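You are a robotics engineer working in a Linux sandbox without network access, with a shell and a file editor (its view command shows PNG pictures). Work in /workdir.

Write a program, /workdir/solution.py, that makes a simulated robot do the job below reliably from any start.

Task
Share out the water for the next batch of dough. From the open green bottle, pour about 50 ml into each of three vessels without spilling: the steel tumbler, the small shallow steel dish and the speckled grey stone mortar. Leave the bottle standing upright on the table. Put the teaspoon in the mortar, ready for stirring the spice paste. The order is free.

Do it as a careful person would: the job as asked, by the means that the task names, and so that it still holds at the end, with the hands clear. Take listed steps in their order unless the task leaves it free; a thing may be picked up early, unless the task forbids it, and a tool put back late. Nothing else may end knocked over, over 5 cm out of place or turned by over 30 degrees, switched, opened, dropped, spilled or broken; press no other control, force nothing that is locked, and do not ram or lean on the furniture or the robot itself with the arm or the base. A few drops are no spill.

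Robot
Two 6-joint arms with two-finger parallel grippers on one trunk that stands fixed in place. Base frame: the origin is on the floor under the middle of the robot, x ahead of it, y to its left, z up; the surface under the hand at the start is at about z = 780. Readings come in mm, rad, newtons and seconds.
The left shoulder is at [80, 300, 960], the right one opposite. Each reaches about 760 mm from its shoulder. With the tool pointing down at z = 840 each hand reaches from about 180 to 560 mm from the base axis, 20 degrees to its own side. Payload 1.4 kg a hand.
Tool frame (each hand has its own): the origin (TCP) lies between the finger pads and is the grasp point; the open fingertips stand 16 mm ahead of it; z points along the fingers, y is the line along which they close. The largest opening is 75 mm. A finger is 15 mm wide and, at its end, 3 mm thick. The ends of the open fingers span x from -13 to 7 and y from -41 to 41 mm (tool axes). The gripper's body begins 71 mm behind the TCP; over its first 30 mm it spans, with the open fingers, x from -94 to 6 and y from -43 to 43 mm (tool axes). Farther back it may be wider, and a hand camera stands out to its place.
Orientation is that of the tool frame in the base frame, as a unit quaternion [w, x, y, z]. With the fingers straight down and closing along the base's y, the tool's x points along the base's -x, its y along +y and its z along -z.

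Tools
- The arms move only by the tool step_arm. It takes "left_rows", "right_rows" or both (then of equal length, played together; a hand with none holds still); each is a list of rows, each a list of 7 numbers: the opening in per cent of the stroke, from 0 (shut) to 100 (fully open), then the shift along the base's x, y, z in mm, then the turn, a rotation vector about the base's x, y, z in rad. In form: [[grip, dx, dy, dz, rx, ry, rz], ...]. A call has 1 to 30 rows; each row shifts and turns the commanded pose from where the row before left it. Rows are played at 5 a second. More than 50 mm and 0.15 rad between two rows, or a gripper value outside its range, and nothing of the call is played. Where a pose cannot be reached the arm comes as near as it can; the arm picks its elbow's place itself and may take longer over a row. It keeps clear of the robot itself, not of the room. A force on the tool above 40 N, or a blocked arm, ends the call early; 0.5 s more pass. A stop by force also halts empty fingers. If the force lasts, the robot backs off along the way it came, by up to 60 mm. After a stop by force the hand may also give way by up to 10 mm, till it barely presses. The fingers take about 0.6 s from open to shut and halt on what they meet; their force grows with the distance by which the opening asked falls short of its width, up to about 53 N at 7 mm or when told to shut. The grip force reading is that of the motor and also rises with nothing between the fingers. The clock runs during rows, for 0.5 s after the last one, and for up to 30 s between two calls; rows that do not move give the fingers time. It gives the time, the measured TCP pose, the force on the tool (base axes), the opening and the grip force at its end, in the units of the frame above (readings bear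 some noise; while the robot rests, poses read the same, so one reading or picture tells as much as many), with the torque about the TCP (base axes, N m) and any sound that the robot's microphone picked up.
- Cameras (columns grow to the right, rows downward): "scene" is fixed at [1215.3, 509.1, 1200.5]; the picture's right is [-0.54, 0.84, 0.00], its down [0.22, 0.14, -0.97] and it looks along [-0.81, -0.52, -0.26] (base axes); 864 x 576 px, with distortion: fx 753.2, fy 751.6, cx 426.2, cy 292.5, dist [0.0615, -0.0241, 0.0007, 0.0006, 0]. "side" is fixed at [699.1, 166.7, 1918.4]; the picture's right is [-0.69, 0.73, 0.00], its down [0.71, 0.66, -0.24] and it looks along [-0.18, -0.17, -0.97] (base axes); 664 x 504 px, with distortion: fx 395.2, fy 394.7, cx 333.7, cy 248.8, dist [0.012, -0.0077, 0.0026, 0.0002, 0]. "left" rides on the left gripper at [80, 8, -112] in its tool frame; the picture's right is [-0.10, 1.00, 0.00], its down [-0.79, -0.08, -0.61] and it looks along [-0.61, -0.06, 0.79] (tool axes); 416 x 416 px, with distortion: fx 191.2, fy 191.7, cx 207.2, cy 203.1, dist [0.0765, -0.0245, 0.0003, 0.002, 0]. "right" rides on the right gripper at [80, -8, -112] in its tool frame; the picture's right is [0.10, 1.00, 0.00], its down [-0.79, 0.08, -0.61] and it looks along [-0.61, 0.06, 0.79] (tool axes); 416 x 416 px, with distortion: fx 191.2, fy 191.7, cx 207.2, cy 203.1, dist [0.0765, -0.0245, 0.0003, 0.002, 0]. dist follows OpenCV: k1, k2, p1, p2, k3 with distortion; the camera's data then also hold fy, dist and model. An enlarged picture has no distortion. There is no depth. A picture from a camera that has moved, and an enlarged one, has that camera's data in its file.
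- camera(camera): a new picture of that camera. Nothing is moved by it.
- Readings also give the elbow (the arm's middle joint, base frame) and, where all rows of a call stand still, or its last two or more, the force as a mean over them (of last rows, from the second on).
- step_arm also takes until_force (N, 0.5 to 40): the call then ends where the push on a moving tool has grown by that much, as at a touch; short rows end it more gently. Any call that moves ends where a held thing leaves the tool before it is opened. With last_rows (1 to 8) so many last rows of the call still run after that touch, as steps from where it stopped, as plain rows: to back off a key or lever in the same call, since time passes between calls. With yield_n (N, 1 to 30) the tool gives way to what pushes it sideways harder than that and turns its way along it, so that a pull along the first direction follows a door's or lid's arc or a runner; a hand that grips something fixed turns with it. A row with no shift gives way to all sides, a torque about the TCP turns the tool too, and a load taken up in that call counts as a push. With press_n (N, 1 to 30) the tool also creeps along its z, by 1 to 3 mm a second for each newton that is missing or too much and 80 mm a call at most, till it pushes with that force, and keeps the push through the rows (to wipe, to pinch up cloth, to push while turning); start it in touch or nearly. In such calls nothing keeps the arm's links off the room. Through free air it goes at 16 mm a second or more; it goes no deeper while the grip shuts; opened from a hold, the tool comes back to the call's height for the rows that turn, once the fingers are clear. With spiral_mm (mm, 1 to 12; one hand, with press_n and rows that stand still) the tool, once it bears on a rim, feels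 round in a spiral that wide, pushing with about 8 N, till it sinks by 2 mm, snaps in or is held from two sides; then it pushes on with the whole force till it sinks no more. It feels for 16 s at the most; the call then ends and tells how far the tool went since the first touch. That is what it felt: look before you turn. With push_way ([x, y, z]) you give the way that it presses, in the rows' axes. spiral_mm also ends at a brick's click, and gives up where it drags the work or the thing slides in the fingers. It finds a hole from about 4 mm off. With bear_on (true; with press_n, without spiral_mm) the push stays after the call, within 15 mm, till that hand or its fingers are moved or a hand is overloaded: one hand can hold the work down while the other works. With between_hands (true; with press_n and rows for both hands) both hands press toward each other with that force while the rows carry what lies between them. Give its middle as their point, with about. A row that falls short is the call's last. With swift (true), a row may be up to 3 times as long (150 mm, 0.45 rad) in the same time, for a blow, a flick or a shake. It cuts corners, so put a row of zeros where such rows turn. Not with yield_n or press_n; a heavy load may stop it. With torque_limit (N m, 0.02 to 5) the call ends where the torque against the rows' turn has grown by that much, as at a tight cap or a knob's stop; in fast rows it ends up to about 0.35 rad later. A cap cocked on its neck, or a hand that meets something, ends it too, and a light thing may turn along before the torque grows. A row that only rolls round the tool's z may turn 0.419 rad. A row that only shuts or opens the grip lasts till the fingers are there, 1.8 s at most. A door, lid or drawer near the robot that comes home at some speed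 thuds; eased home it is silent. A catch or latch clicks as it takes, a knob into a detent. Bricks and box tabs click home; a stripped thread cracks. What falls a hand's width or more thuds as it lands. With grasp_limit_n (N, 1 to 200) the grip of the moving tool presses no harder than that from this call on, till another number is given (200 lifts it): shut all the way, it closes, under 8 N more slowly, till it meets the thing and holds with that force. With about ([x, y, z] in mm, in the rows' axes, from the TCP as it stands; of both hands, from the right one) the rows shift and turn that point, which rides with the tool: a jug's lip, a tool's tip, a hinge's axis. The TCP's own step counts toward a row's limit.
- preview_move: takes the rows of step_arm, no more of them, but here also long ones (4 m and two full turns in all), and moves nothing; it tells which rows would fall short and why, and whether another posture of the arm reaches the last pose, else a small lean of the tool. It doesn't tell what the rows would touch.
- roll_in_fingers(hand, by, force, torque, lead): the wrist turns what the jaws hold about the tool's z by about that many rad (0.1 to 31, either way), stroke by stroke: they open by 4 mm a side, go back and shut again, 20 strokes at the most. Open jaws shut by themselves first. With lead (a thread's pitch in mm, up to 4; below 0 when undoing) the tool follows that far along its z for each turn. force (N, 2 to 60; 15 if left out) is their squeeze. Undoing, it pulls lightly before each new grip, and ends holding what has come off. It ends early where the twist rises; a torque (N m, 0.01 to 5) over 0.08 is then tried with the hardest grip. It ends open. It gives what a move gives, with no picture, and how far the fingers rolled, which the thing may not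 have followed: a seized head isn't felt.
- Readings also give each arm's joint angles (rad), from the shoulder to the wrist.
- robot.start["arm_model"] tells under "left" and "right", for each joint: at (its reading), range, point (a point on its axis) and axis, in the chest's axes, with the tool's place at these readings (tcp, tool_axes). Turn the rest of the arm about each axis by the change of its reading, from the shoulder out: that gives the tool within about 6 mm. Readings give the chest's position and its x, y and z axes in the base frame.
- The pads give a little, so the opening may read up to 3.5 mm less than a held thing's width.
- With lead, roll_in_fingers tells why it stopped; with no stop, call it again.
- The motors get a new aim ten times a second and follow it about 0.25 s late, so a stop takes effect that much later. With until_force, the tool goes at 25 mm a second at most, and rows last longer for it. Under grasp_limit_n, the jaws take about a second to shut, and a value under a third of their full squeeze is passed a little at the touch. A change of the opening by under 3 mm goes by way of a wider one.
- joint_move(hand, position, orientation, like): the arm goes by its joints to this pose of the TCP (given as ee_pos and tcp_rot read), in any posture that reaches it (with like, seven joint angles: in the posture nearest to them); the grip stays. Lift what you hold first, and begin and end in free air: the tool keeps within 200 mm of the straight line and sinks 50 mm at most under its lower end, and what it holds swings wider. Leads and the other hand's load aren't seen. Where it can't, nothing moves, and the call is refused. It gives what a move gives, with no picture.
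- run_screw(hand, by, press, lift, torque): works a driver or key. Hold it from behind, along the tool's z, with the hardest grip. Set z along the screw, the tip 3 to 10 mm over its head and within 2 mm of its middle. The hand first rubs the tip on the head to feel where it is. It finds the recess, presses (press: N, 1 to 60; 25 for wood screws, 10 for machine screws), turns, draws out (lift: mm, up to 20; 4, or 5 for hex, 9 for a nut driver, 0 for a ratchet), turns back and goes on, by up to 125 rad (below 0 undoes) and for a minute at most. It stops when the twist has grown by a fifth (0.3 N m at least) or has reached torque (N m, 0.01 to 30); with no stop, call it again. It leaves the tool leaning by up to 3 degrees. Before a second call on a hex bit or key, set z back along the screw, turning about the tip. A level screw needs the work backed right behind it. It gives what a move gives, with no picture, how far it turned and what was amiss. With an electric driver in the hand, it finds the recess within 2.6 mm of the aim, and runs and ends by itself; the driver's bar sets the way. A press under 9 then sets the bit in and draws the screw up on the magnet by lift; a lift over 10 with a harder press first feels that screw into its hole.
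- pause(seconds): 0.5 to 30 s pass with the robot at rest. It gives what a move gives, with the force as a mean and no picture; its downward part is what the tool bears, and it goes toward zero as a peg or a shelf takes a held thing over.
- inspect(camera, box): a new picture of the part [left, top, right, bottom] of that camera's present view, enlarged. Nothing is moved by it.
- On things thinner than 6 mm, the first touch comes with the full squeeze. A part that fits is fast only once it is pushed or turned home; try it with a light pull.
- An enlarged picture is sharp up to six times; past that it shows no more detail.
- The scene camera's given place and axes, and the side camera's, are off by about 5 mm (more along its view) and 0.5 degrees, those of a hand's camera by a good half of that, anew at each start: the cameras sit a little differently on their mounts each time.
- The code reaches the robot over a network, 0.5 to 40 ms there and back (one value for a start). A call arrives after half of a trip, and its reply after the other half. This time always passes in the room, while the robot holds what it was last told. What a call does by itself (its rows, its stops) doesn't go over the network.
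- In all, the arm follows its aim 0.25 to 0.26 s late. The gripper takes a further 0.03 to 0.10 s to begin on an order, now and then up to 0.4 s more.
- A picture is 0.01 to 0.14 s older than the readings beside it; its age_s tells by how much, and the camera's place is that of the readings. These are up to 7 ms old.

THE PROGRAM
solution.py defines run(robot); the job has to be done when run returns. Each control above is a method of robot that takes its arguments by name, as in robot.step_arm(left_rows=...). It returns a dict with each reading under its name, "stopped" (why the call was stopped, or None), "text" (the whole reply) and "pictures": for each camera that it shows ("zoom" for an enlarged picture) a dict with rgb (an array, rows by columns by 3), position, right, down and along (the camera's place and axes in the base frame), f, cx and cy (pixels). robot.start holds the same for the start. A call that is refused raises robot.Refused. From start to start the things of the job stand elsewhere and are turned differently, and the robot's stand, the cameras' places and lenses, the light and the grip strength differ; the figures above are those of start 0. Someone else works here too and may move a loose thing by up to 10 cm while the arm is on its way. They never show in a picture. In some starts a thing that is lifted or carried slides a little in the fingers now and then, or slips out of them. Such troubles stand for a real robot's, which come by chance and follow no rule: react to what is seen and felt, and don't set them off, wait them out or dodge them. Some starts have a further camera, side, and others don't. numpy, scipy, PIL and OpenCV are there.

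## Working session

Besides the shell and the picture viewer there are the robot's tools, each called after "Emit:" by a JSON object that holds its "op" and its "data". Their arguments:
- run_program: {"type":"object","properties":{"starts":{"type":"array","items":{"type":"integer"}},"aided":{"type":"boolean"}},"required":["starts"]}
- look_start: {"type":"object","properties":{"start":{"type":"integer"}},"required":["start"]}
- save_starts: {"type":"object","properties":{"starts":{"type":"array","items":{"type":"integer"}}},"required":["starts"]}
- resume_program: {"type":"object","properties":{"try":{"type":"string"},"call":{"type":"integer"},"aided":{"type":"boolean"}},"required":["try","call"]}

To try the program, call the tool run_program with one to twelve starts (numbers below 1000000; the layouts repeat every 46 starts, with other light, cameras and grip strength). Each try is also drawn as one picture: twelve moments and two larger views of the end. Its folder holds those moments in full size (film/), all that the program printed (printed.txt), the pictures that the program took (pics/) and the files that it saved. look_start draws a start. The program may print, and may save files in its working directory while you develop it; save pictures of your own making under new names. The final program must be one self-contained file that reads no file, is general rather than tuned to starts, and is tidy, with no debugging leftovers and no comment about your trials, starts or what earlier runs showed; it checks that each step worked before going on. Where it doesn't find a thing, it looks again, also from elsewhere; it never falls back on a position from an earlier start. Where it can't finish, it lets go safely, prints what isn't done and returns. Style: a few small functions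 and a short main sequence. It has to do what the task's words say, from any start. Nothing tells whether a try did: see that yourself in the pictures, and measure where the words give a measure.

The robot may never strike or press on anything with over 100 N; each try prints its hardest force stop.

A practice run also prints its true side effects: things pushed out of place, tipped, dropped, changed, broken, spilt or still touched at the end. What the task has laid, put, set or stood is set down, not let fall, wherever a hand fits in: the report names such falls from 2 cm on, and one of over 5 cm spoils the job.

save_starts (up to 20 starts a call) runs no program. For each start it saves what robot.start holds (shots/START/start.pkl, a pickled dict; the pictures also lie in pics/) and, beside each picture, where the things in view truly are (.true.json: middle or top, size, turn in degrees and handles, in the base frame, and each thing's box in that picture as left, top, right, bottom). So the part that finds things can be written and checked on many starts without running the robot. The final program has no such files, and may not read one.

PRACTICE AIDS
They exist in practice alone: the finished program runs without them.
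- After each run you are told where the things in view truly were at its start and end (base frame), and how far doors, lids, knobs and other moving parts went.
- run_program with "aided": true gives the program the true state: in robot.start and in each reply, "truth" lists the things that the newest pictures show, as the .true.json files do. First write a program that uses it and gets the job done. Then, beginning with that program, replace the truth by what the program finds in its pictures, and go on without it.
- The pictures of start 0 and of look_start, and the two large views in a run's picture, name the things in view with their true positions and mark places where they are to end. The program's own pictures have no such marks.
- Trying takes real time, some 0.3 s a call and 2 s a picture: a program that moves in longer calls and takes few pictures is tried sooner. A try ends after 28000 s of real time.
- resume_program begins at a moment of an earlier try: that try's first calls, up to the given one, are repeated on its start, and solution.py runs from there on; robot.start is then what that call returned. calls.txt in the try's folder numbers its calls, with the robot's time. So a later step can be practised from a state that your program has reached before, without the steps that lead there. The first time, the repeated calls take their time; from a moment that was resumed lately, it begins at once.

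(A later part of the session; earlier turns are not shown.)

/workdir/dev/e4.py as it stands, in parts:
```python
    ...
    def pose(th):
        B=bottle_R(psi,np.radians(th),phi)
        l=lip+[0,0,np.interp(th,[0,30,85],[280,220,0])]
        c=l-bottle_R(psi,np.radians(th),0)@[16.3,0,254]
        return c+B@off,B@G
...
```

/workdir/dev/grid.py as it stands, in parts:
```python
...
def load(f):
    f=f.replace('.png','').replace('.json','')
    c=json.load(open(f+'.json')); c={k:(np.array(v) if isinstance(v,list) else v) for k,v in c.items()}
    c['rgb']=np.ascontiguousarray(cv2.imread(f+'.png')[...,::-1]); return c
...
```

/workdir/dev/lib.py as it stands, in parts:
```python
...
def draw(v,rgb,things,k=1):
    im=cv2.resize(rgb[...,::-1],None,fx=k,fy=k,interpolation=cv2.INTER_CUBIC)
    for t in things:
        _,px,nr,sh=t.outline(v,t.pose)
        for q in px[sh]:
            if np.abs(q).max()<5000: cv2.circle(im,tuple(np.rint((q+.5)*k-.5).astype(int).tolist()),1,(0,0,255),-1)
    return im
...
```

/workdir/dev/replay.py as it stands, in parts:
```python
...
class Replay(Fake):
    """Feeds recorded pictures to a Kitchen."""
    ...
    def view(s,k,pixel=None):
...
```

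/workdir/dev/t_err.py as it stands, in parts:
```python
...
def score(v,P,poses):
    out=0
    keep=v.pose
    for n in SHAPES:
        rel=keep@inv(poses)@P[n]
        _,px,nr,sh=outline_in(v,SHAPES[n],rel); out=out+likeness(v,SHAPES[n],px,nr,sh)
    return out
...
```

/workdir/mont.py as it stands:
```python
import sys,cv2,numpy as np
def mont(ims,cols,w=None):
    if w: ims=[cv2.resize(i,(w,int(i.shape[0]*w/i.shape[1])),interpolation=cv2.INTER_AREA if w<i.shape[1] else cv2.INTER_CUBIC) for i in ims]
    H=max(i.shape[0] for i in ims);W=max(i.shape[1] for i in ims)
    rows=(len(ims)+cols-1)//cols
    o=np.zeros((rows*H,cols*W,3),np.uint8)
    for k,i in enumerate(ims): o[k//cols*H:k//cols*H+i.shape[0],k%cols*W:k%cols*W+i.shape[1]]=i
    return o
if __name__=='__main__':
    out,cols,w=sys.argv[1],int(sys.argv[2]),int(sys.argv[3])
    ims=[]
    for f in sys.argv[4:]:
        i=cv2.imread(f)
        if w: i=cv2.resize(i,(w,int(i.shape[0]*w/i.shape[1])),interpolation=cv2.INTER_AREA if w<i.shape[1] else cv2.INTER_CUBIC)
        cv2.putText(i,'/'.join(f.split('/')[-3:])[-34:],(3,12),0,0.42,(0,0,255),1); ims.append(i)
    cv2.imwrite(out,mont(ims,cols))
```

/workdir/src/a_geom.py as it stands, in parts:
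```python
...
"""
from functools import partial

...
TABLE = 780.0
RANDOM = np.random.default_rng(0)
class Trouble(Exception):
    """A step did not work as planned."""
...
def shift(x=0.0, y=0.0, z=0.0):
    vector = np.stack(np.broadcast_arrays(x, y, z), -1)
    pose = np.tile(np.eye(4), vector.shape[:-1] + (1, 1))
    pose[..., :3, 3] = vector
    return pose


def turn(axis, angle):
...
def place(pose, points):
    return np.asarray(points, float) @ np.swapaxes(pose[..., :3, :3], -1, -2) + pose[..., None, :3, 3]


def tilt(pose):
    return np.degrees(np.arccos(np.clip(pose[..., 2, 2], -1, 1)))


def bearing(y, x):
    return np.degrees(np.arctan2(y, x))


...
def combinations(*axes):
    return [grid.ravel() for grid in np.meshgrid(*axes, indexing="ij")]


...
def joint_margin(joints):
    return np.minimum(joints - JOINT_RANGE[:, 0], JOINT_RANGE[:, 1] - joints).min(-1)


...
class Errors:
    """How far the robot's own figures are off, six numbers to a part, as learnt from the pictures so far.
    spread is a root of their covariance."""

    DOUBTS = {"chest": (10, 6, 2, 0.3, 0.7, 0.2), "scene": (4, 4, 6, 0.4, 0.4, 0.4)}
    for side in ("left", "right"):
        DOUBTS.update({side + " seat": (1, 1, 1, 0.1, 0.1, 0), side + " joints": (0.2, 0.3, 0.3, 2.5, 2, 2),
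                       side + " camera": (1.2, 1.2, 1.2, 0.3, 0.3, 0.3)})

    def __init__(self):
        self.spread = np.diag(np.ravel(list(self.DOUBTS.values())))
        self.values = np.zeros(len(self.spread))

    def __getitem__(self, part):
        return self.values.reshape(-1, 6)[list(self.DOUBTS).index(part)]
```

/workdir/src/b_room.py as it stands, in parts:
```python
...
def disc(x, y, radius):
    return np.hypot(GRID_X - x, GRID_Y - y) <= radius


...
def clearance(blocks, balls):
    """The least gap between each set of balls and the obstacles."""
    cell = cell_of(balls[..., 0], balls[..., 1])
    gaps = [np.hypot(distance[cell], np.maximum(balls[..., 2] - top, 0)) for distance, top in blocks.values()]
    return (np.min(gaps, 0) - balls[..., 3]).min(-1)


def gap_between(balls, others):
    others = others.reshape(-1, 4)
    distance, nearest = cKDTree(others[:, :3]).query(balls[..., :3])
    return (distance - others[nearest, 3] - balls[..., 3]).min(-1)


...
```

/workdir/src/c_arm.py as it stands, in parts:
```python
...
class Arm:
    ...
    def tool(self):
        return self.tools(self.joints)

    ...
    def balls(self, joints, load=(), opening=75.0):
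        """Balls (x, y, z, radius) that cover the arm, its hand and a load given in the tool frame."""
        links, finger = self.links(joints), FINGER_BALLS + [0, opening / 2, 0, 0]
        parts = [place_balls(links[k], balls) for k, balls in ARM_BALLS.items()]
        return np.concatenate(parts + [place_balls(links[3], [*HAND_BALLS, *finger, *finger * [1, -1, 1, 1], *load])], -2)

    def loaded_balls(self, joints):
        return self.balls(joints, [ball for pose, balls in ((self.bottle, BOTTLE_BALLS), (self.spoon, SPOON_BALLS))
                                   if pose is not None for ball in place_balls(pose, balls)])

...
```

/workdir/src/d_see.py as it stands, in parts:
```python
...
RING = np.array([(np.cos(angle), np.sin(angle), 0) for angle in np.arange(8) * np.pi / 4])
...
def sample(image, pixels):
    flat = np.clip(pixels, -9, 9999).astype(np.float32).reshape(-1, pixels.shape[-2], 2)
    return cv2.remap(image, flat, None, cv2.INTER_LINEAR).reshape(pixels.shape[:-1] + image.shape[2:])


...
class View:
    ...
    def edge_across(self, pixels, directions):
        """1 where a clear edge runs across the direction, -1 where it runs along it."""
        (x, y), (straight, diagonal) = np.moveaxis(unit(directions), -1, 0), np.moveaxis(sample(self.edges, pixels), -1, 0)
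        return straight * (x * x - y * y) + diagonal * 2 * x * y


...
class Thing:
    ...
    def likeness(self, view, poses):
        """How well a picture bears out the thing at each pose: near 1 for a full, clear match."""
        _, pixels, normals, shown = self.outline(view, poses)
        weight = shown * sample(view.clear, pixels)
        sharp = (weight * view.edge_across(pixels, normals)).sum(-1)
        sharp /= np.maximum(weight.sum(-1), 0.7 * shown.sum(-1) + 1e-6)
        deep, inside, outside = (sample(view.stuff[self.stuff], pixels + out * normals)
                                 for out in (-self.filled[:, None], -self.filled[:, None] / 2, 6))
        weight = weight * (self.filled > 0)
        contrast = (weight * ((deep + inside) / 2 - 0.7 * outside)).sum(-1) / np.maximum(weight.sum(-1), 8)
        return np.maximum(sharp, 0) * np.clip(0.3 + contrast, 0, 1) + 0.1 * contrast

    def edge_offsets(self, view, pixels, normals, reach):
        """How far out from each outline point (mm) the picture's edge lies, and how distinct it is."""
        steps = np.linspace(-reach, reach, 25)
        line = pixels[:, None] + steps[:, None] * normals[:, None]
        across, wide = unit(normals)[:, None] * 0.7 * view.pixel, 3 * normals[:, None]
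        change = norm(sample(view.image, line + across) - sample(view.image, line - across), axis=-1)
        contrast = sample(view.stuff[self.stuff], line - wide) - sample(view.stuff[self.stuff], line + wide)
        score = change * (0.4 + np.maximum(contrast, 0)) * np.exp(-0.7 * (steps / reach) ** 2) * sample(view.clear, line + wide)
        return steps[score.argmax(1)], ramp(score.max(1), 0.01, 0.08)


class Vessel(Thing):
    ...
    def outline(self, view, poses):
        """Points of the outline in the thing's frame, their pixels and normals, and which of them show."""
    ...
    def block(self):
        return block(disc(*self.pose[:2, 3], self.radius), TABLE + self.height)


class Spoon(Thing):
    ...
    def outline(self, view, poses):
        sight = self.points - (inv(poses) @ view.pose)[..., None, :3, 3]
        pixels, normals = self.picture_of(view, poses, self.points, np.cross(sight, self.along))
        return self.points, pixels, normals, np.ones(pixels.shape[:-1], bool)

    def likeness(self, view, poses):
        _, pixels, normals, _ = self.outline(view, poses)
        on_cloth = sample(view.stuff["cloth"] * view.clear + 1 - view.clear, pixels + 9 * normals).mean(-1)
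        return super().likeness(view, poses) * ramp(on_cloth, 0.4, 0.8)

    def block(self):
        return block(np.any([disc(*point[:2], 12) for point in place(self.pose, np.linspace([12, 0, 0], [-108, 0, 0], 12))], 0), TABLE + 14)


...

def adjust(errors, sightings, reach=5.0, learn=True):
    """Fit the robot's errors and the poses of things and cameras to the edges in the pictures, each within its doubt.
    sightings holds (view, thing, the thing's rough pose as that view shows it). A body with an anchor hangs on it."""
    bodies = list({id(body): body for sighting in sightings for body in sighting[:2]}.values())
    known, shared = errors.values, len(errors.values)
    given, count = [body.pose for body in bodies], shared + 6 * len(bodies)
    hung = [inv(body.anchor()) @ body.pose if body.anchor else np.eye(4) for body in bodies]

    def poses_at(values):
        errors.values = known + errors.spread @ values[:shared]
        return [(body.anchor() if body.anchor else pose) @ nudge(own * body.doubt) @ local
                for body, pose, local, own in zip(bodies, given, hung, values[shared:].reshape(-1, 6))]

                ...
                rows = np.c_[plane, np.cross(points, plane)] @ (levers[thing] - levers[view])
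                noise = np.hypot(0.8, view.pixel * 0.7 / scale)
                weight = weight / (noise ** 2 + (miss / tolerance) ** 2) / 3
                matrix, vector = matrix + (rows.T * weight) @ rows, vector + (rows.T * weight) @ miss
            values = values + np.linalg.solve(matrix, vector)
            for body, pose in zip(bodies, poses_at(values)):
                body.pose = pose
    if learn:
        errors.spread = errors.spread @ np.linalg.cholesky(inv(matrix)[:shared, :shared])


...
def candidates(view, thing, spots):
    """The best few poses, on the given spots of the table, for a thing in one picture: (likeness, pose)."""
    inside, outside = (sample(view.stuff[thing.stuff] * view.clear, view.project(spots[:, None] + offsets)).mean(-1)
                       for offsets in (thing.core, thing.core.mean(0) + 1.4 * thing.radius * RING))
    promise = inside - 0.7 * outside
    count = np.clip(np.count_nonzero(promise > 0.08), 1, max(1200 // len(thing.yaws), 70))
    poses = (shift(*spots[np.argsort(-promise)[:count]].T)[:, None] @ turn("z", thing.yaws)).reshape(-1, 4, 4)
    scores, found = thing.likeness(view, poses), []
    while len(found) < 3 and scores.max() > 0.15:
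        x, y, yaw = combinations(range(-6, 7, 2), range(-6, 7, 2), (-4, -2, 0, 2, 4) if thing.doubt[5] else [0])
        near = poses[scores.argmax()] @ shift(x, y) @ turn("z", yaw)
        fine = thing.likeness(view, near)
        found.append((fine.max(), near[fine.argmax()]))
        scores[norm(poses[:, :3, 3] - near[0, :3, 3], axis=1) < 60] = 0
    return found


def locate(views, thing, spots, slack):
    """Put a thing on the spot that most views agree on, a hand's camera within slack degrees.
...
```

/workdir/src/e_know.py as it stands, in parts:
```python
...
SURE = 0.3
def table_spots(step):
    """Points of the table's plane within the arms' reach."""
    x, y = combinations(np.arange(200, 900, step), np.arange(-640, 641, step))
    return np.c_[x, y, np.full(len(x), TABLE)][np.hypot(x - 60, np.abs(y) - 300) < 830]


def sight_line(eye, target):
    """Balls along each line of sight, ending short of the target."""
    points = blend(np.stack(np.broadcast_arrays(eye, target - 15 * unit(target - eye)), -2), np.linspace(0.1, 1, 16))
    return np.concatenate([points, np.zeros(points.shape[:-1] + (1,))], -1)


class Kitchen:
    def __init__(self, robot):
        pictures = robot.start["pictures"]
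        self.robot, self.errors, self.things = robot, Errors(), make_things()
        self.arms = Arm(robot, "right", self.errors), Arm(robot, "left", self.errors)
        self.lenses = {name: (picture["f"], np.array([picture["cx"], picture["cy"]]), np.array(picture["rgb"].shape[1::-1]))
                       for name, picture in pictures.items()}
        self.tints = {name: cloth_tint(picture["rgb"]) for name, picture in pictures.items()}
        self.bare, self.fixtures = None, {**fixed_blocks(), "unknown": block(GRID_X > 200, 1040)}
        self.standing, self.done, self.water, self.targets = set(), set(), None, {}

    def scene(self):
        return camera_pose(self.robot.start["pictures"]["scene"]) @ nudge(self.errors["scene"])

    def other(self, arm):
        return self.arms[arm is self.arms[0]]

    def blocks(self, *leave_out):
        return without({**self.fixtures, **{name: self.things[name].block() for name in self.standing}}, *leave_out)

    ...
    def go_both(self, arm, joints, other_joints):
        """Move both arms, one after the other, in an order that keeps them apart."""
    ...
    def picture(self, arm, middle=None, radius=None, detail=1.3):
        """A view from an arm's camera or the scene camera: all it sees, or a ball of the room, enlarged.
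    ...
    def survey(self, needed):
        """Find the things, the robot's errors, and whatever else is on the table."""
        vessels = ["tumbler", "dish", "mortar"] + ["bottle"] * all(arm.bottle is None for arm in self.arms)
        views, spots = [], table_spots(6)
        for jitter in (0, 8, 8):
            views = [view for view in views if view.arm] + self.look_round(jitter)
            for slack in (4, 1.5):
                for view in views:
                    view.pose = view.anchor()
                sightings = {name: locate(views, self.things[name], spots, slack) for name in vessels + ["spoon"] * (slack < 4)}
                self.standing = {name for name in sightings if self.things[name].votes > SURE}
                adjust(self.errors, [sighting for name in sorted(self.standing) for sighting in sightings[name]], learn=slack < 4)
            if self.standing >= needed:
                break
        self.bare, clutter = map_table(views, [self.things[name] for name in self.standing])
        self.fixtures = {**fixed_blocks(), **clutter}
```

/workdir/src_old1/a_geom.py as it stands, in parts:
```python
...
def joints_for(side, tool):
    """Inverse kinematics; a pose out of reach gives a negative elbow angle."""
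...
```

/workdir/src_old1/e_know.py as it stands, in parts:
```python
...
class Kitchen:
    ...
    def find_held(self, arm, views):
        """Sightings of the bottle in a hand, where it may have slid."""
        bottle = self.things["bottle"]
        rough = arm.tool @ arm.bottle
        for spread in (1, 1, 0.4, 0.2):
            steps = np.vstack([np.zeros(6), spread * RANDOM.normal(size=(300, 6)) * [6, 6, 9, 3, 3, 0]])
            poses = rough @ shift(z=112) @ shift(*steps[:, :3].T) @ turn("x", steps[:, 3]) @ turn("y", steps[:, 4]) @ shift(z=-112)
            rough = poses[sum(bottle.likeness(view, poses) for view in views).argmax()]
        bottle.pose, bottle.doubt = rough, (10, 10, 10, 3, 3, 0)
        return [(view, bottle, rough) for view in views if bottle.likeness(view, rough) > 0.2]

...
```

```bash
cd /workdir && python3 - <<'E'
def sub(path, a, b):
    s=open(path).read(); assert s.count(a)==1,(path,a,s.count(a)); open(path,'w').write(s.replace(a,b))
sub('src/a_geom.py','''    spread is a root of their covariance."""
''','''    spread is a root of their covariance; it never shrinks to nothing, since they change with the posture."""
''')
sub('src/a_geom.py','(1, 1, 1, 0.1, 0.1, 0), side','(1, 1, 1, 0.1, 0.1, 0.1), side')
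sub('src/a_geom.py','''        return self.values.reshape(-1, 6)[list(self.DOUBTS).index(part)]
''','''        return self.values.reshape(-1, 6)[list(self.DOUBTS).index(part)]

    def narrow(self, share):
        drift = [np.multiply(doubt, 0.1 if "joints" in part else 0.03) for part, doubt in self.DOUBTS.items()]
        self.spread = np.linalg.cholesky(self.spread @ share @ self.spread.T + np.diag(np.ravel(drift) ** 2))
''')
sub('src/d_see.py','''def adjust(errors, sightings, reach=5.0, learn=True):
    """Fit the robot's errors and the poses of things and cameras to the edges in the pictures, each within its doubt.
''','''def adjust(errors, sightings, learn=True, reach=4.5):
    """Fit the poses of things and cameras, and to learn also the robot's errors, to the edges in the pictures.
''')
sub('src/d_see.py','errors.values = known + errors.spread @ values[:shared]','errors.values = known + learn * errors.spread @ values[:shared]')
sub('src/d_see.py','errors.spread = errors.spread @ np.linalg.cholesky(inv(matrix)[:shared, :shared])','errors.narrow(inv(matrix)[:shared, :shared])')
sub('src/d_see.py','while len(found) < 3 and','while len(found) < 4 and')
sub('src/d_see.py','near[0, :3, 3], axis=1) < 60] = 0','near[len(near) // 2, :3, 3], axis=1) < 14 * len(found) ** 2] = 0')
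sub('src/d_see.py','''    def edge_offsets(self''','''    def traces(self, views, poses):
        """For each view and pose, how much of the outline shows as edges, whatever lies behind the thing."""
        def trace(view):
            _, pixels, normals, _ = self.outline(view, poses)
            return (sample(view.clear, pixels) * view.edge_across(pixels, normals)).mean(-1)
        return np.array([trace(view) for view in views])

    def edge_offsets(self''')
sub('src/e_know.py','''        views, spots = [], table_spots(6)
''','''        views, spots, spread = [], table_spots(6), self.errors.spread
''')
sub('src/e_know.py','''                adjust(self.errors, [sighting for name in sorted(self.standing) for sighting in sightings[name]], learn=slack < 4)
''','''                self.errors.spread = spread
                adjust(self.errors, [sighting for name in sorted(self.standing) for sighting in sightings[name]])
''')
sub('src/e_know.py','self.standing, self.done, self.water, self.targets = set(), set(), None, {}','self.standing, self.done, self.water, self.targets, self.lags = set(), set(), None, {}, {}')
open('src/e_know.py','a').write('''
    def watch(self, arm, tools, marks, wish, *leave_out):
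        """Bring an arm to the first of the tool poses that it is to work through, and the other arm's camera to
        near a wished place, where it is out of the way and sees most of the marks."""
        watcher, work, target = self.other(arm), arm.joints_for(tools), marks.mean(0)
        eyes = wish + 170 * RANDOM.normal(size=(4000, 3)) * RANDOM.random((4000, 1))
        x, y, z = (target - eyes).T
        aims = turn("z", bearing(y, x)) @ turn("y", bearing(np.hypot(x, y), z)) @ turn("z", RANDOM.uniform(-180, 180, len(x)))
        joints = watcher.joints_for(shift(*eyes.T) @ aims @ turn("y", 9) @ shift(*-watcher.mount[:3, 3]))
        reached = joint_margin(joints) > 4
        if not reached.any():
            raise Trouble(f"the {watcher.name} camera cannot be aimed")
        eyes, joints, lines = eyes[reached], joints[reached], sight_line(eyes[reached, None], marks)
        room = watcher.room(joints, self.blocks(), arm.loaded_balls(work))
        hidden = np.minimum(clearance(self.blocks("table", *leave_out), lines), gap_between(lines, arm.loaded_balls(work[-3:]))) < 1
        in_view = gap_between(watcher.balls(joints), sight_line(self.scene()[:3, 3], target)) < 50
        cost = norm(eyes - wish, axis=1) + 15 * np.maximum(60 - room, 0) + 400 * hidden.mean(1) + 120 * in_view
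        self.go_both(arm, work[0], joints[(cost + 0.3 * np.abs(joints - watcher.goal).sum(1)).argmin()])

    def watch_vessel(self, arm, tools, name):
        vessel = self.things[name]
        wish = np.array([470, -arm.side * max(300 - arm.side * vessel.pose[1, 3], 130), 1120])
        self.watch(arm, tools, place(vessel.pose, vessel.radius * RING + [0, 0, vessel.height]), wish, name)

    def pictures(self, arms, points, margin):
        """Enlarged views of these points, from the scene camera and from the arms' cameras."""
        middle = (points.min(0) + points.max(0)) / 2
        radius = norm(points - middle, axis=1).max() + margin
        return [view for arm in (None, *arms) for view in self.picture(arm, middle, radius)]

    def find_again(self, name, views):
        """Sightings of a thing near where it last stood; none if the views leave doubt."""
        thing, spots = self.things[name], table_spots(6)
        before = thing.pose
        close = place(before, np.c_[tuple(combinations(range(-12, 13, 2), range(-12, 13, 2), [0]))])
        sightings = locate(views, thing, np.vstack([close, spots[norm(spots - before[:3, 3], axis=1) < 140]]), 1.5)
        if thing.votes < SURE / 2:
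            thing.pose = before
            return []
        return sightings

    def lose(self, name):
        """Give up a thing's place, and keep wide of it till it has been found again."""
        thing = self.things[name]
        self.standing.discard(name)
        self.fixtures[name + " somewhere"] = block(disc(*thing.pose[:2, 3], thing.radius + 100), TABLE + thing.height)
        raise Trouble(f"the {name} is not where it was")

    def examine(self, arm, name):
        """Look at a standing thing with an arm's camera, and bring both into agreement. Returns how far off it stood."""
        thing = self.things[name]
        before = thing.pose
        adjust(self.errors, self.find_again(name, self.pictures([arm], place(before, thing.core), 140)) or self.lose(name))
        return norm((thing.pose - before)[:3, 3])

    def examine_grip(self, arm, vessel=None, learn=False):
        """Find how the bottle now sits in the fingers, and where a vessel under it stands."""
        bottle, grip = self.things["bottle"], arm.bottle
        points = place(arm.tool @ grip, bottle.core)
        if vessel:
            points = np.vstack([points, place(self.things[vessel].pose, self.things[vessel].core)])
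        views = self.picture(arm) + self.pictures([self.other(arm)], points, 70)
        for spread in (1, 1, 0.5, 0.2, 0.1):
            grips = slides(spread) @ grip
            grip = grips[sum(bottle.likeness(view, arm.tool @ grips) for view in views).argmax()]
        held = Held(bottle, arm, grip)
        sightings = [(view, held, held.pose) for view in views if bottle.likeness(view, held.pose) > 0.15]
        if len(sightings) < 2:
            raise Trouble("the bottle is not to be seen in the hand")
        if vessel:
            sightings += self.find_again(vessel, views[1:]) or self.lose(vessel)
        adjust(self.errors, sightings, learn)
        arm.bottle = inv(arm.tool) @ held.pose
''')
sub('src/e_know.py','''        held = Held(bottle, arm, grip)
''','''        held = copy(bottle)
        held.pose, held.anchor, held.doubt = arm.tool @ grip, lambda: arm.tool, (8, 0, 4, 0, 5, 0)
''')
sub('src/e_know.py','''class Kitchen:''','''def slides(spread):
    """No slide and some random ones, such as a thing can make between the flat pads."""
    x, z, swing = (spread * RANDOM.normal(size=(250, 3)) * [14, 7, 7] * np.sign(np.arange(250))[:, None]).T
    return shift(x, 0, z) @ turn("y", swing)


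class Kitchen:''')
sub('src/a_geom.py','from functools import partial','from copy import copy\nfrom functools import partial')
E
cat > dev/t_held.py <<'E'
from replay import *
for folder in sys.argv[1:]:
    P=Replay(folder); P.survey(); K=P.K
    T=pickle.load(open(f'/workdir/runs/{folder}/truefit.pkl','rb')); C=pickle.load(open(f'/workdir/runs/{folder}/calib.pkl','rb')); a={a.name:a for a in K.arms}[C[0]['name']]
    BODY=shift(3,0,112)@turn('y',96); a.bottle=inv(BODY); K.standing.discard('bottle'); byn={r['n']:k for k,r in enumerate(P.R)}; E=[]
    for i,(n,TP) in enumerate(zip(T['n'],T['P'])):
        k=byn[n]
        if P.R[k]['name']!='scene' or P.R[k-1]['name']!=a.name: continue
        own=P.view(k-1); sc=P.view(k)
        K.picture=lambda *x:[own]; K.pictures=lambda *x:[sc]
        t0=time.time()
        try: K.examine_grip(a,None,int(os.environ.get('LEARN',1)))
        except Trouble as t: print(i,t); continue
        B=a.tool@a.bottle; d=a.bottle@BODY; mouth=place(B,[(0,0,254)])[0]-place(TP,[(0,0,254)])[0]
        E.append([*mouth,tilt(B)-tilt(TP) if tilt(TP)>30 else np.nan])
        if i%4==0: print(i,'slide',d[[0,2],3],round(bearing(d[0,2],d[0,0]),1),'true',T['st'][i],'mouth err',mouth,f'tilt {tilt(TP):.0f} err {E[-1][3]:.2f}',f'{time.time()-t0:.1f}s')
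    E=np.array(E); print(folder,'mean',np.nanmean(E,0),'sd',np.nanstd(E,0),'max',np.nanmax(np.abs(E-np.nanmean(E,0)),0))
    for part in('chest','scene',a.name+' joints',a.name+' camera'): print('   ',part,K.errors[part])
    print('  TRUE',T['base'],T['off'])
E
(UPTO=e python3 dev/t_held.py 011_start0 011_start3 > /tmp/a.txt 2>&1 &  UPTO=e python3 dev/t_held.py 011_start46 011_start47 > /tmp/b.txt 2>&1; wait); cat /tmp/a.txt /tmp/b.txt
```

```text
0 slide [-4.03 -0.01] -0.8 true [-0.  0. -0.] mouth err [18.5  -1.33 -0.21] tilt 1 err nan 0.4s
4 slide [-2.4  -1.03] -0.7 true [ 0.   -0.01 -0.  ] mouth err [13.05  0.88  0.14] tilt 0 err nan 0.4s
8 slide [-0.67  1.28] 0.3 true [ 0.01 -0.02 -0.01] mouth err [19.25  4.19 -2.76] tilt 2 err nan 0.3s
12 slide [-1.43  1.5 ] -0.2 true [ 0.03 -0.04 -0.01] mouth err [17.5   4.29 -1.21] tilt 73 err 0.34 0.4s
16 slide [-6.29  2.12] 0.6 true [ 0.03 -0.06 -0.  ] mouth err [16.48  8.29  1.32] tilt 71 err -0.06 0.5s
20 slide [-3.17  1.71] -0.8 true [ 0.04 -0.07  0.  ] mouth err [13.43  1.07  2.65] tilt 1 err nan 0.4s
24 slide [-2.02  0.95] 0.1 true [ 0.11 -0.27  0.01] mouth err [10.7   3.49  1.37] tilt 71 err -0.34 0.4s
28 slide [-4.15  1.72] 0.9 true [ 0.11 -0.27  0.02] mouth err [15.9   7.2  -2.05] tilt 70 err 0.17 0.3s
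32 slide [-3.76  1.48] -0.4 true [ 0.12 -0.27  0.02] mouth err [18.01  4.14 -1.29] tilt 70 err 0.16 0.3s
36 slide [-4.45  0.38] -1.0 true [ 0.12 -0.3   0.06] mouth err [14.09 -0.94  1.01] tilt 40 err 0.61 0.4s
40 slide [14.16  4.38] 4.5 true [ 0.1  -0.31  0.05] mouth err [-2.16 13.1  -8.08] tilt 74 err 2.14 0.3s
44 slide [-0.03  2.36] 0.5 true [ 0.1  -0.33  0.05] mouth err [14.01  2.21  3.64] tilt 70 err -0.02 0.4s
48 slide [-10.85   1.05] -0.1 true [ 0.09 -0.35  0.05] mouth err [17.7  11.41  2.85] tilt 72 err -0.41 0.4s
52 slide [-6.74  2.13] 0.3 true [ 0.1  -0.35  0.05] mouth err [14.34  7.84  1.12] tilt 71 err -0.29 0.4s
011_start0 mean [15.38  3.7  -0.13  0.14] sd [3.43 3.31 2.78 0.55] max [17.55  9.96  8.93  2.  ]
    chest [-1.91 -4.83 -1.01 -0.05 -0.18 -0.21]
    scene [ 1.58 -0.67 -2.79  0.1  -0.26 -0.74]
    right joints [ 0.37  0.02  0.12 -4.03 -1.6   2.77]
    right camera [ 0.24  0.97  1.48 -0.56 -0.18  0.06]
  TRUE [-17.34  -6.1   -2.09  -0.33  -1.14  -0.  ] [-0.05  0.22  0.04 -4.36 -1.42  1.94]
0 slide [  1.69 -11.41] -0.5 true [-0. -0.  0.] mouth err [-4.5   2.34 -1.06] tilt 1 err nan 0.5s
4 slide [ 0.57 -9.84] 1.1 true [-0. -0.  0.] mouth err [ 0.42 -1.2   0.03] tilt 1 err nan 0.4s
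8 slide [ 1.21 -9.82] -0.6 true [-0.   -0.01 -0.  ] mouth err [-4.3  -2.21  1.05] tilt 39 err 0.28 0.5s
12 slide [  1.32 -16.26] -2.0 true [ 2.69 -6.36 -2.21] mouth err [-1.39  2.12  0.52] tilt 71 err -0.05 0.5s
16 slide [ 10.4  -23.97] 4.8 true [ 11.24 -15.35   5.49] mouth err [-2.82  0.27  2.53] tilt 6 err nan 0.5s
20 slide [  8.08 -26.69] 5.7 true [ 11.28 -15.97   5.45] mouth err [-2.58  3.65  1.73] tilt 77 err -0.18 0.4s
24 slide [ 10.83 -26.24] 7.1 true [ 11.67 -16.13   5.51] mouth err [-0.81  1.66 -0.5 ] tilt 73 err 0.28 0.5s
28 slide [ 10.7  -26.48] 6.4 true [ 11.67 -16.13   5.52] mouth err [-1.32  2.09  0.21] tilt 75 err 0.01 0.4s
32 slide [  9.62 -26.05] 6.3 true [ 11.66 -16.12   5.52] mouth err [ 0.05  1.17 -0.5 ] tilt 42 err 0.29 0.3s
36 slide [  9.83 -25.35] 6.8 true [ 11.65 -16.11   5.51] mouth err [ 3.11 -0.98  0.18] tilt 75 err 0.39 0.4s
40 slide [ 10.32 -26.26] 6.7 true [ 11.64 -16.1    5.5 ] mouth err [ 1.14 -0.59 -0.52] tilt 45 err 0.84 0.3s
44 slide [  7.48 -25.  ] 6.3 true [ 11.63 -16.11   5.49] mouth err [-0.78  1.76  2.33] tilt 7 err nan 0.4s
48 slide [  8.81 -18.52] 0.6 true [ 11.61 -16.12   5.49] mouth err [-1.52 -0.68  7.44] tilt 78 err -5.55 0.4s
52 slide [  7.57 -25.56] 6.1 true [ 11.59 -16.13   5.49] mouth err [-0.42  3.09  0.97] tilt 76 err 0.09 0.4s
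011_start3 mean [-1.82  0.07  0.93 -0.29] sd [5.57 2.75 2.48 1.49] max [33.58 13.87 12.83  6.83]
    chest [-2.84 -1.11 -0.25  0.03 -0.27 -0.22]
    scene [ 0.7   1.7   1.08  0.14 -0.64 -0.39]
    right joints [ 0.11  0.29  0.14 -0.61 -1.12  1.11]
    right camera [-0.3   0.9   1.51 -0.44 -0.13 -0.23]
  TRUE [-2.5  -2.17 -1.09  0.01 -0.78 -0.  ] [-0.19  0.09  0.17 -0.6  -0.87  0.44]
0 slide [-5.62 -0.73] -0.3 true [-0.  0. -0.] mouth err [12.14 -1.07 -0.12] tilt 2 err nan 0.3s
4 slide [-0.86 -0.56] 0.7 true [ 0.28 -0.16 -0.06] mouth err [ 8.24  1.57 -0.08] tilt 1 err nan 0.2s
8 slide [-0.99  0.58] 0.4 true [ 0.31 -0.17 -0.06] mouth err [11.95  4.05 -2.83] tilt 1 err nan 0.3s
12 slide [1.6  0.36] -2.7 true [ 3.84 -0.18 -1.67] mouth err [ 9.04  2.63 -1.36] tilt 70 err 0.07 0.4s
16 slide [-1.5   1.25] -6.7 true [ 4.16  1.07 -6.45] mouth err [5.38 6.24 0.45] tilt 68 err -0.24 0.3s
20 slide [1.78 0.57] -6.4 true [ 4.16  1.06 -6.45] mouth err [5.78 0.29 2.59] tilt 8 err nan 0.4s
24 slide [16.82  4.78] -6.1 true [22.98  3.87 -5.75] mouth err [3.77 4.7  1.29] tilt 67 err -0.48 0.4s
28 slide [15.85  6.27] -10.9 true [ 23.01   5.85 -10.54] mouth err [4.01 7.62 0.94] tilt 68 err -0.27 0.3s
32 slide [18.12  5.83] -11.2 true [ 23.01   5.85 -10.55] mouth err [ 5.42  3.64 -1.08] tilt 69 err 0.21 0.3s
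36 slide [21.74 10.33] -12.3 true [ 23.64   7.68 -12.33] mouth err [ 5.49  2.85 -0.67] tilt 34 err -0.54 0.3s
39 the bottle is not to be seen in the hand
40 slide [13.11  8.68] -18.5 true [ 23.82   9.45 -15.53] mouth err [12.1  -4.76  3.84] tilt 67 err 0.28 0.3s
43 the bottle is not to be seen in the hand
44 slide [31.68 14.41] -14.5 true [ 34.77  12.7  -13.78] mouth err [10.74  2.6  -1.57] tilt 57 err 0.10 0.4s
48 slide [31.94 12.57] -13.8 true [ 39.82  13.8  -14.77] mouth err [10.76  8.98  0.97] tilt 75 err -0.75 0.4s
52 slide [22.87 16.57] -24.8 true [ 45.16  26.11 -21.8 ] mouth err [11.61 19.01 14.17] tilt 55 err -1.74 0.4s
011_start46 mean [ 7.69  3.55  0.82 -0.15] sd [3.92 4.22 2.72 0.56] max [15.06 15.46 13.35  1.59]
    chest [-8.44 -5.02 -2.12 -0.07 -0.25 -0.11]
    scene [ 1.32  0.36 -4.03 -0.12  0.21 -0.77]
    right joints [ 0.37  0.01  0.1  -4.17 -1.66  3.28]
    right camera [-0.07  0.61  1.79 -0.37 -0.05 -0.41]
  TRUE [-17.07  -6.27  -1.81  -0.4   -1.13  -0.  ] [ 0.07  0.03 -0.24 -4.42 -1.22  3.21]
0 slide [-6.4   1.28] 0.1 true [-0.  0. -0.] mouth err [10.18  0.08  3.29] tilt 71 err 0.53 0.4s
4 slide [-0.03  0.62] -0.2 true [ 0.   -0.01 -0.01] mouth err [ 5.   -3.56  3.48] tilt 1 err nan 0.5s
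8 slide [5.03 2.26] 0.6 true [ 0.   -0.02 -0.01] mouth err [ 7.22 -5.79  0.65] tilt 40 err -0.49 0.3s
12 slide [-2.45  1.42] -0.0 true [-0.02 -0.02 -0.02] mouth err [ 9.57 -2.68  3.94] tilt 1 err nan 0.4s
16 slide [1.58 0.99] 0.3 true [-0.04 -0.02 -0.02] mouth err [10.76 -2.75  1.21] tilt 40 err 0.15 0.4s
20 slide [-3.41  0.7 ] -0.6 true [-0.06 -0.02 -0.02] mouth err [8.22 0.   4.68] tilt 72 err -0.24 0.5s
24 slide [0.54 2.89] -0.2 true [-0.04 -0.01 -0.02] mouth err [ 6.75 -2.04  3.27] tilt 40 err 0.33 0.5s
28 slide [-1.78  3.25] 1.1 true [ 0.04 -0.04 -0.04] mouth err [15.44 -1.3   3.66] tilt 0 err nan 0.4s
32 slide [2.16 1.92] 0.6 true [ 0.05 -0.05 -0.04] mouth err [10.57 -6.71 -0.04] tilt 72 err 0.16 0.3s
36 slide [-3.96  1.81] -0.1 true [ 0.05 -0.07 -0.04] mouth err [12.58 -2.27  4.17] tilt 71 err 0.24 0.4s
40 slide [-0.66  2.84] -0.4 true [ 0.08 -0.08 -0.03] mouth err [11.08 -2.38  2.47] tilt 72 err -0.15 0.2s
44 slide [-1.85  3.21] -0.1 true [ 0.08 -0.09 -0.01] mouth err [ 8.68 -1.72  4.6 ] tilt 72 err -0.48 0.4s
47 the bottle is not to be seen in the hand
48 the bottle is not to be seen in the hand
52 slide [-2.52  1.48] -0.4 true [-0.05 -0.37  0.16] mouth err [ 7.2  -2.52  3.29] tilt 73 err -0.11 0.5s
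011_start47 mean [ 9.44 -2.1   3.38 -0.09] sd [3.   2.08 1.57 0.33] max [8.04 6.3  4.32 0.61]
    chest [ 7.83 -2.85 -0.45  0.13 -0.44 -0.12]
    scene [ 1.79  0.31  1.67  0.03 -0.11 -0.05]
    left joints [ 0.11  0.39  0.03  0.09 -0.09 -0.54]
    left camera [-0.15 -0.55  1.23 -0.61  0.06 -0.15]
  TRUE [-0.28  0.26 -2.19 -0.   -0.41 -0.  ] [-0.19 -0.29 -0.29  0.22 -0.38 -0.43]
```

```bash
cd /workdir && python3 - <<'E'
s=open('dev/t_held.py').read()
s=s.replace("        try: K.examine_grip(a,None,int(os.environ.get('LEARN',1)))\n        except Trouble as t: print(i,t); continue\n",
"""        b=K.things['bottle']; bad=0
        try: K.examine_grip(a,None,int(os.environ.get('LEARN',1)))
        except Trouble as t: print(i,t); bad=1
        b.pose=a.tool@a.bottle; d=a.bottle@BODY
        if bad or abs(bearing(d[0,2],d[0,0])-T['st'][i][2])>2.5 or abs(d[0,3]-T['st'][i][0])>14:
            print('  BAD',i,d[[0,2],3],round(bearing(d[0,2],d[0,0]),1),T['st'][i],[round(float(b.likeness(v,b.pose)),2) for v in(own,sc)]); cv2.imwrite(f'/tmp/bad_{folder[9:]}_{i}.png',np.hstack([cv2.resize(draw(v,v.rgb,[b]),(400,400)) for v in(own,sc)]))
        if bad: continue
""").replace("if i%4==0:","if 0:")
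open('dev/t_held.py','w').write(s)
E
rm -f /tmp/bad_*; (UPTO=e python3 dev/t_held.py 011_start0 011_start3 > /tmp/a.txt 2>&1 &  UPTO=e python3 dev/t_held.py 011_start46 011_start47 > /tmp/b.txt 2>&1; wait); cat /tmp/a.txt /tmp/b.txt | grep -E "BAD|mean"; python3 mont.py v/g.png 2 0 $(ls /tmp/bad_* | head -10)
```

```text
  BAD 40 [14.16  4.38] 4.5 [ 0.1  -0.31  0.05] [0.59, 0.62]
  BAD 47 [-14.15   1.31] 0.2 [ 0.09 -0.34  0.05] [0.65, 0.27]
011_start0 mean [15.38  3.7  -0.13  0.14] sd [3.43 3.31 2.78 0.55] max [17.55  9.96  8.93  2.  ]
  BAD 42 [ 15.27 -16.74] -1.5 [ 11.64 -16.11   5.5 ] [0.4, 0.48]
  BAD 45 [ 50.47 -26.57] 9.5 [ 11.62 -16.11   5.49] [0.55, 0.46]
  BAD 47 [ 24.72 -16.38] -1.1 [ 11.61 -16.12   5.49] [0.37, 0.42]
  BAD 48 [  8.81 -18.52] 0.6 [ 11.61 -16.12   5.49] [0.4, 0.48]
011_start3 mean [-1.82  0.07  0.93 -0.29] sd [5.57 2.75 2.48 1.49] max [33.58 13.87 12.83  6.83]
  BAD 23 [-2.48 -0.61] -5.0 [23.03  3.86 -5.76] [0.57, 0.49]
  BAD 39 [22.02 11.37] -14.9 [ 23.82   9.45 -15.53] [0.64, 0.11]
  BAD 40 [13.11  8.68] -18.5 [ 23.82   9.45 -15.53] [0.64, 0.74]
  BAD 43 [21.35 13.76] -18.5 [ 34.75  12.61 -13.93] [0.61, 0.0]
  BAD 52 [22.87 16.57] -24.8 [ 45.16  26.11 -21.8 ] [0.7, 0.45]
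011_start46 mean [ 7.69  3.55  0.82 -0.15] sd [3.92 4.22 2.72 0.56] max [15.06 15.46 13.35  1.59]
  BAD 25 [-6.63  0.86] -3.1 [ 0.02 -0.02 -0.03] [0.59, 0.6]
  BAD 47 [1.25 3.3 ] -0.6 [-0.08 -0.38  0.14] [0.63, -0.03]
  BAD 48 [1.25 3.3 ] -0.6 [-0.08 -0.38  0.14] [0.63, -0.03]
011_start47 mean [ 9.44 -2.1   3.38 -0.09] sd [3.   2.08 1.57 0.33] max [8.04 6.3  4.32 0.61]
```

View /workdir/v/g.png

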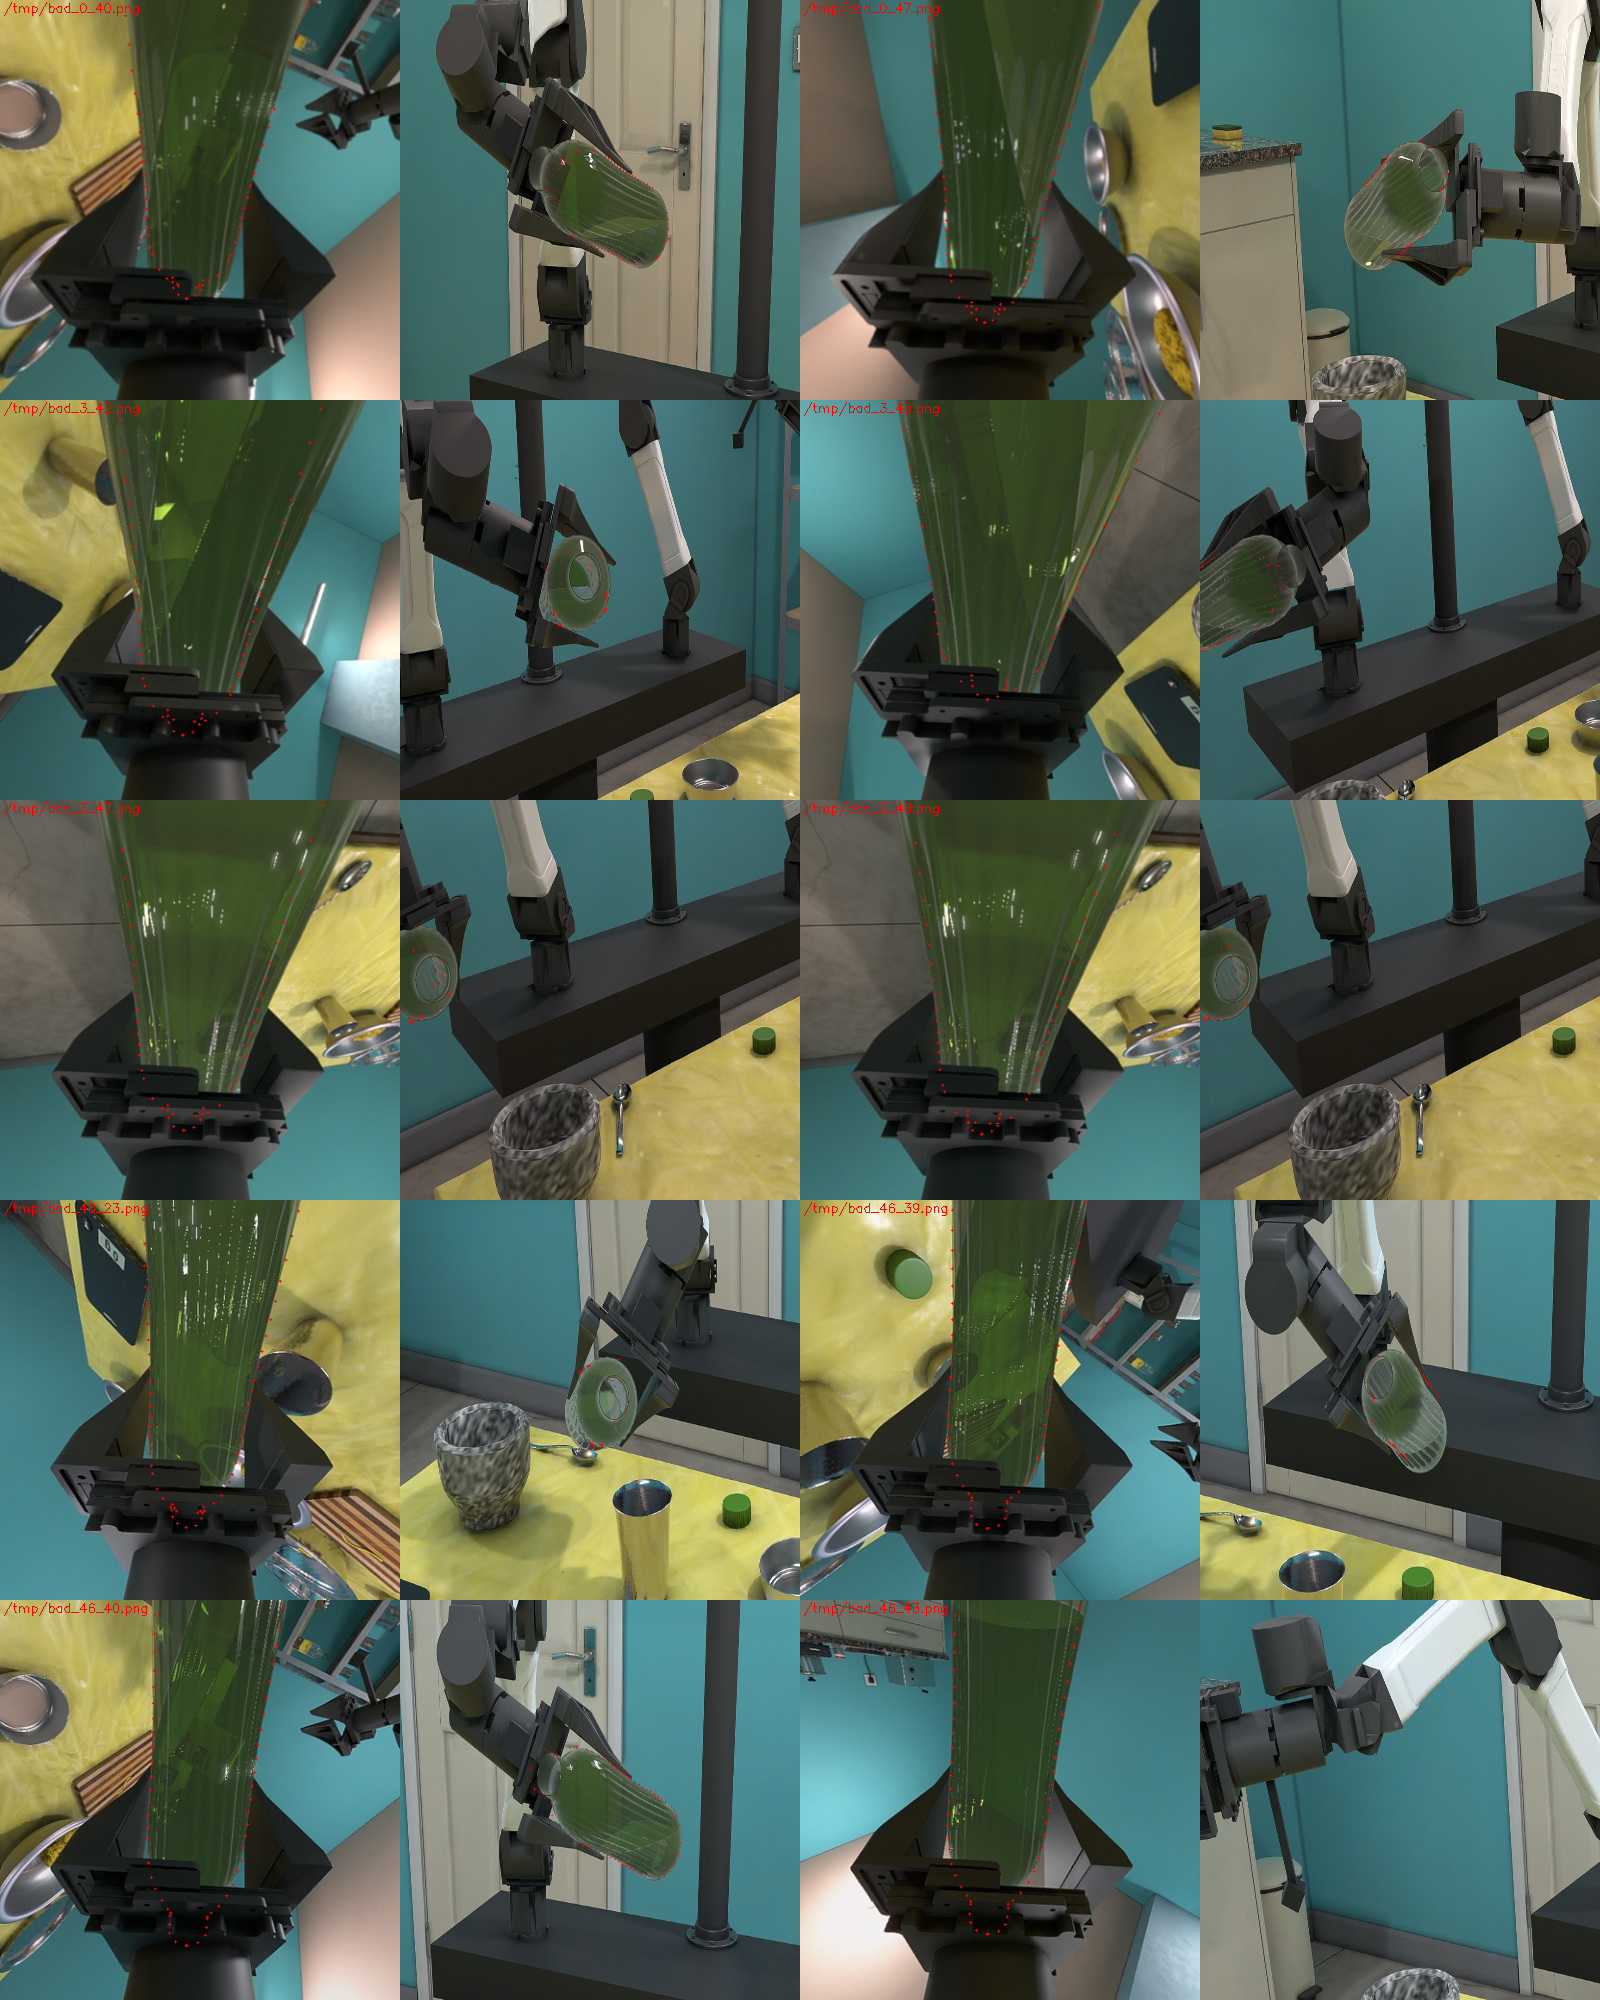

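```bash
cd /workdir && cat > dev/ed.py <<'E'
def sub(path, a, b):
    path='/workdir/'+path; s=open(path).read(); assert s.count(a)==1,(path,a,s.count(a)); open(path,'w').write(s.replace(a,b))
E
python3 - <<'E'
import sys; sys.path.insert(0,'dev')
from ed import sub
sub('src/d_see.py','''        deep, inside, outside = (sample(view.stuff[self.stuff], pixels + out * normals)
                                 for out in (-self.filled[:, None], -self.filled[:, None] / 2, 6))
        weight = weight * (self.filled > 0)
        contrast = (weight * ((deep + inside) / 2 - 0.7 * outside)).sum(-1) / np.maximum(weight.sum(-1), 8)
''','''        deep, inside, beside, outside = (sample(view.stuff[self.stuff], pixels + out * normals)
                                         for out in (-self.filled[:, None], -self.filled[:, None] / 2, 2, 6))
        weight = weight * (self.filled > 0)
        contrast = (weight * ((deep + inside) / 2 - 0.35 * (beside + outside))).sum(-1) / np.maximum(weight.sum(-1), 8)
''')
sub('src/d_see.py','''        sharp /= np.maximum(weight.sum(-1), 0.7 * shown.sum(-1) + 1e-6)
''','''        sharp /= np.maximum(weight.sum(-1), np.maximum(0.7 * shown.sum(-1), 0.45 * shown.shape[-1]))
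''')
sub('src/e_know.py','''        for spread in (1, 1, 0.5, 0.2, 0.1):
            grips = slides(spread) @ grip
            grip = grips[sum(bottle.likeness(view, arm.tool @ grips) for view in views).argmax()]
''','''        grip = best_slide(arm.bottle, lambda grips: sum(bottle.likeness(view, arm.tool @ grips) for view in views))
''')
sub('src/e_know.py','''        bottle, grip = self.things["bottle"], arm.bottle
        points = place(arm.tool @ grip, bottle.core)
''','''        bottle = self.things["bottle"]
        points = place(arm.tool @ arm.bottle, bottle.core)
''')
sub('src/e_know.py','''def slides(spread):
    """No slide and some random ones, such as a thing can make between the flat pads."""
    x, z, swing = (spread * RANDOM.normal(size=(250, 3)) * [14, 7, 7] * np.sign(np.arange(250))[:, None]).T
    return shift(x, 0, z) @ turn("y", swing)
''','''def best_slide(grip, score):
    """The pose in the tool frame that scores best, of those that a thing can slide to between the flat pads."""
    best = np.zeros(3)
    for spread in (0.3, 1, 1, 0.5, 0.2, 0.1):
        slides = np.vstack([best, best + spread * RANDOM.normal(size=(250, 3)) * [14, 7, 7]])
        grips = shift(slides[:, 0], 0, slides[:, 1]) @ turn("y", slides[:, 2]) @ grip
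        index = (score(grips) - 0.004 * norm(slides, axis=1)).argmax()
        best = slides[index]
    return grips[index]
''')
E
rm -f /tmp/bad_*; (UPTO=e python3 dev/t_held.py 011_start0 011_start3 > /tmp/a.txt 2>&1 &  UPTO=e python3 dev/t_held.py 011_start46 011_start47 > /tmp/b.txt 2>&1; wait); cat /tmp/a.txt /tmp/b.txt | grep -E "BAD|mean|rror"
```

```text
011_start0 mean [14.84  3.58 -0.05  0.13] sd [2.7  2.55 2.08 0.43] max [10.1   9.5   7.64  1.2 ]
  BAD 42 [  1.03 -18.52] -0.8 [ 11.64 -16.11   5.5 ] [0.36, 0.43]
  BAD 47 [  2.03 -18.61] 0.9 [ 11.61 -16.12   5.49] [0.34, 0.44]
  BAD 48 [  1.26 -18.39] 0.5 [ 11.61 -16.12   5.49] [0.34, 0.41]
011_start3 mean [-0.6   0.16  1.34 -0.24] sd [2.22 2.43 2.12 1.29] max [6.17 9.77 8.33 5.45]
  BAD 33 [8.97 3.76] -14.1 [ 23.64   7.68 -12.32] [0.65, 0.45]
  BAD 39 [22.59 11.63] -14.8 [ 23.82   9.45 -15.53] [0.64, 0.09]
  BAD 43 [21.73 14.01] -18.4 [ 34.75  12.61 -13.93] [0.62, 0.0]
011_start46 mean [ 6.79  3.3   0.61 -0.09] sd [3.09 3.13 2.05 0.48] max [11.07  9.88  4.26  1.06]
  BAD 47 [1.15 3.12] -0.6 [-0.08 -0.38  0.14] [0.64, -0.02]
  BAD 48 [1.15 3.12] -0.6 [-0.08 -0.38  0.14] [0.64, -0.02]
011_start47 mean [ 9.33 -2.45  3.24 -0.07] sd [2.53 1.78 1.47 0.31] max [5.54 5.75 3.56 0.65]
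```

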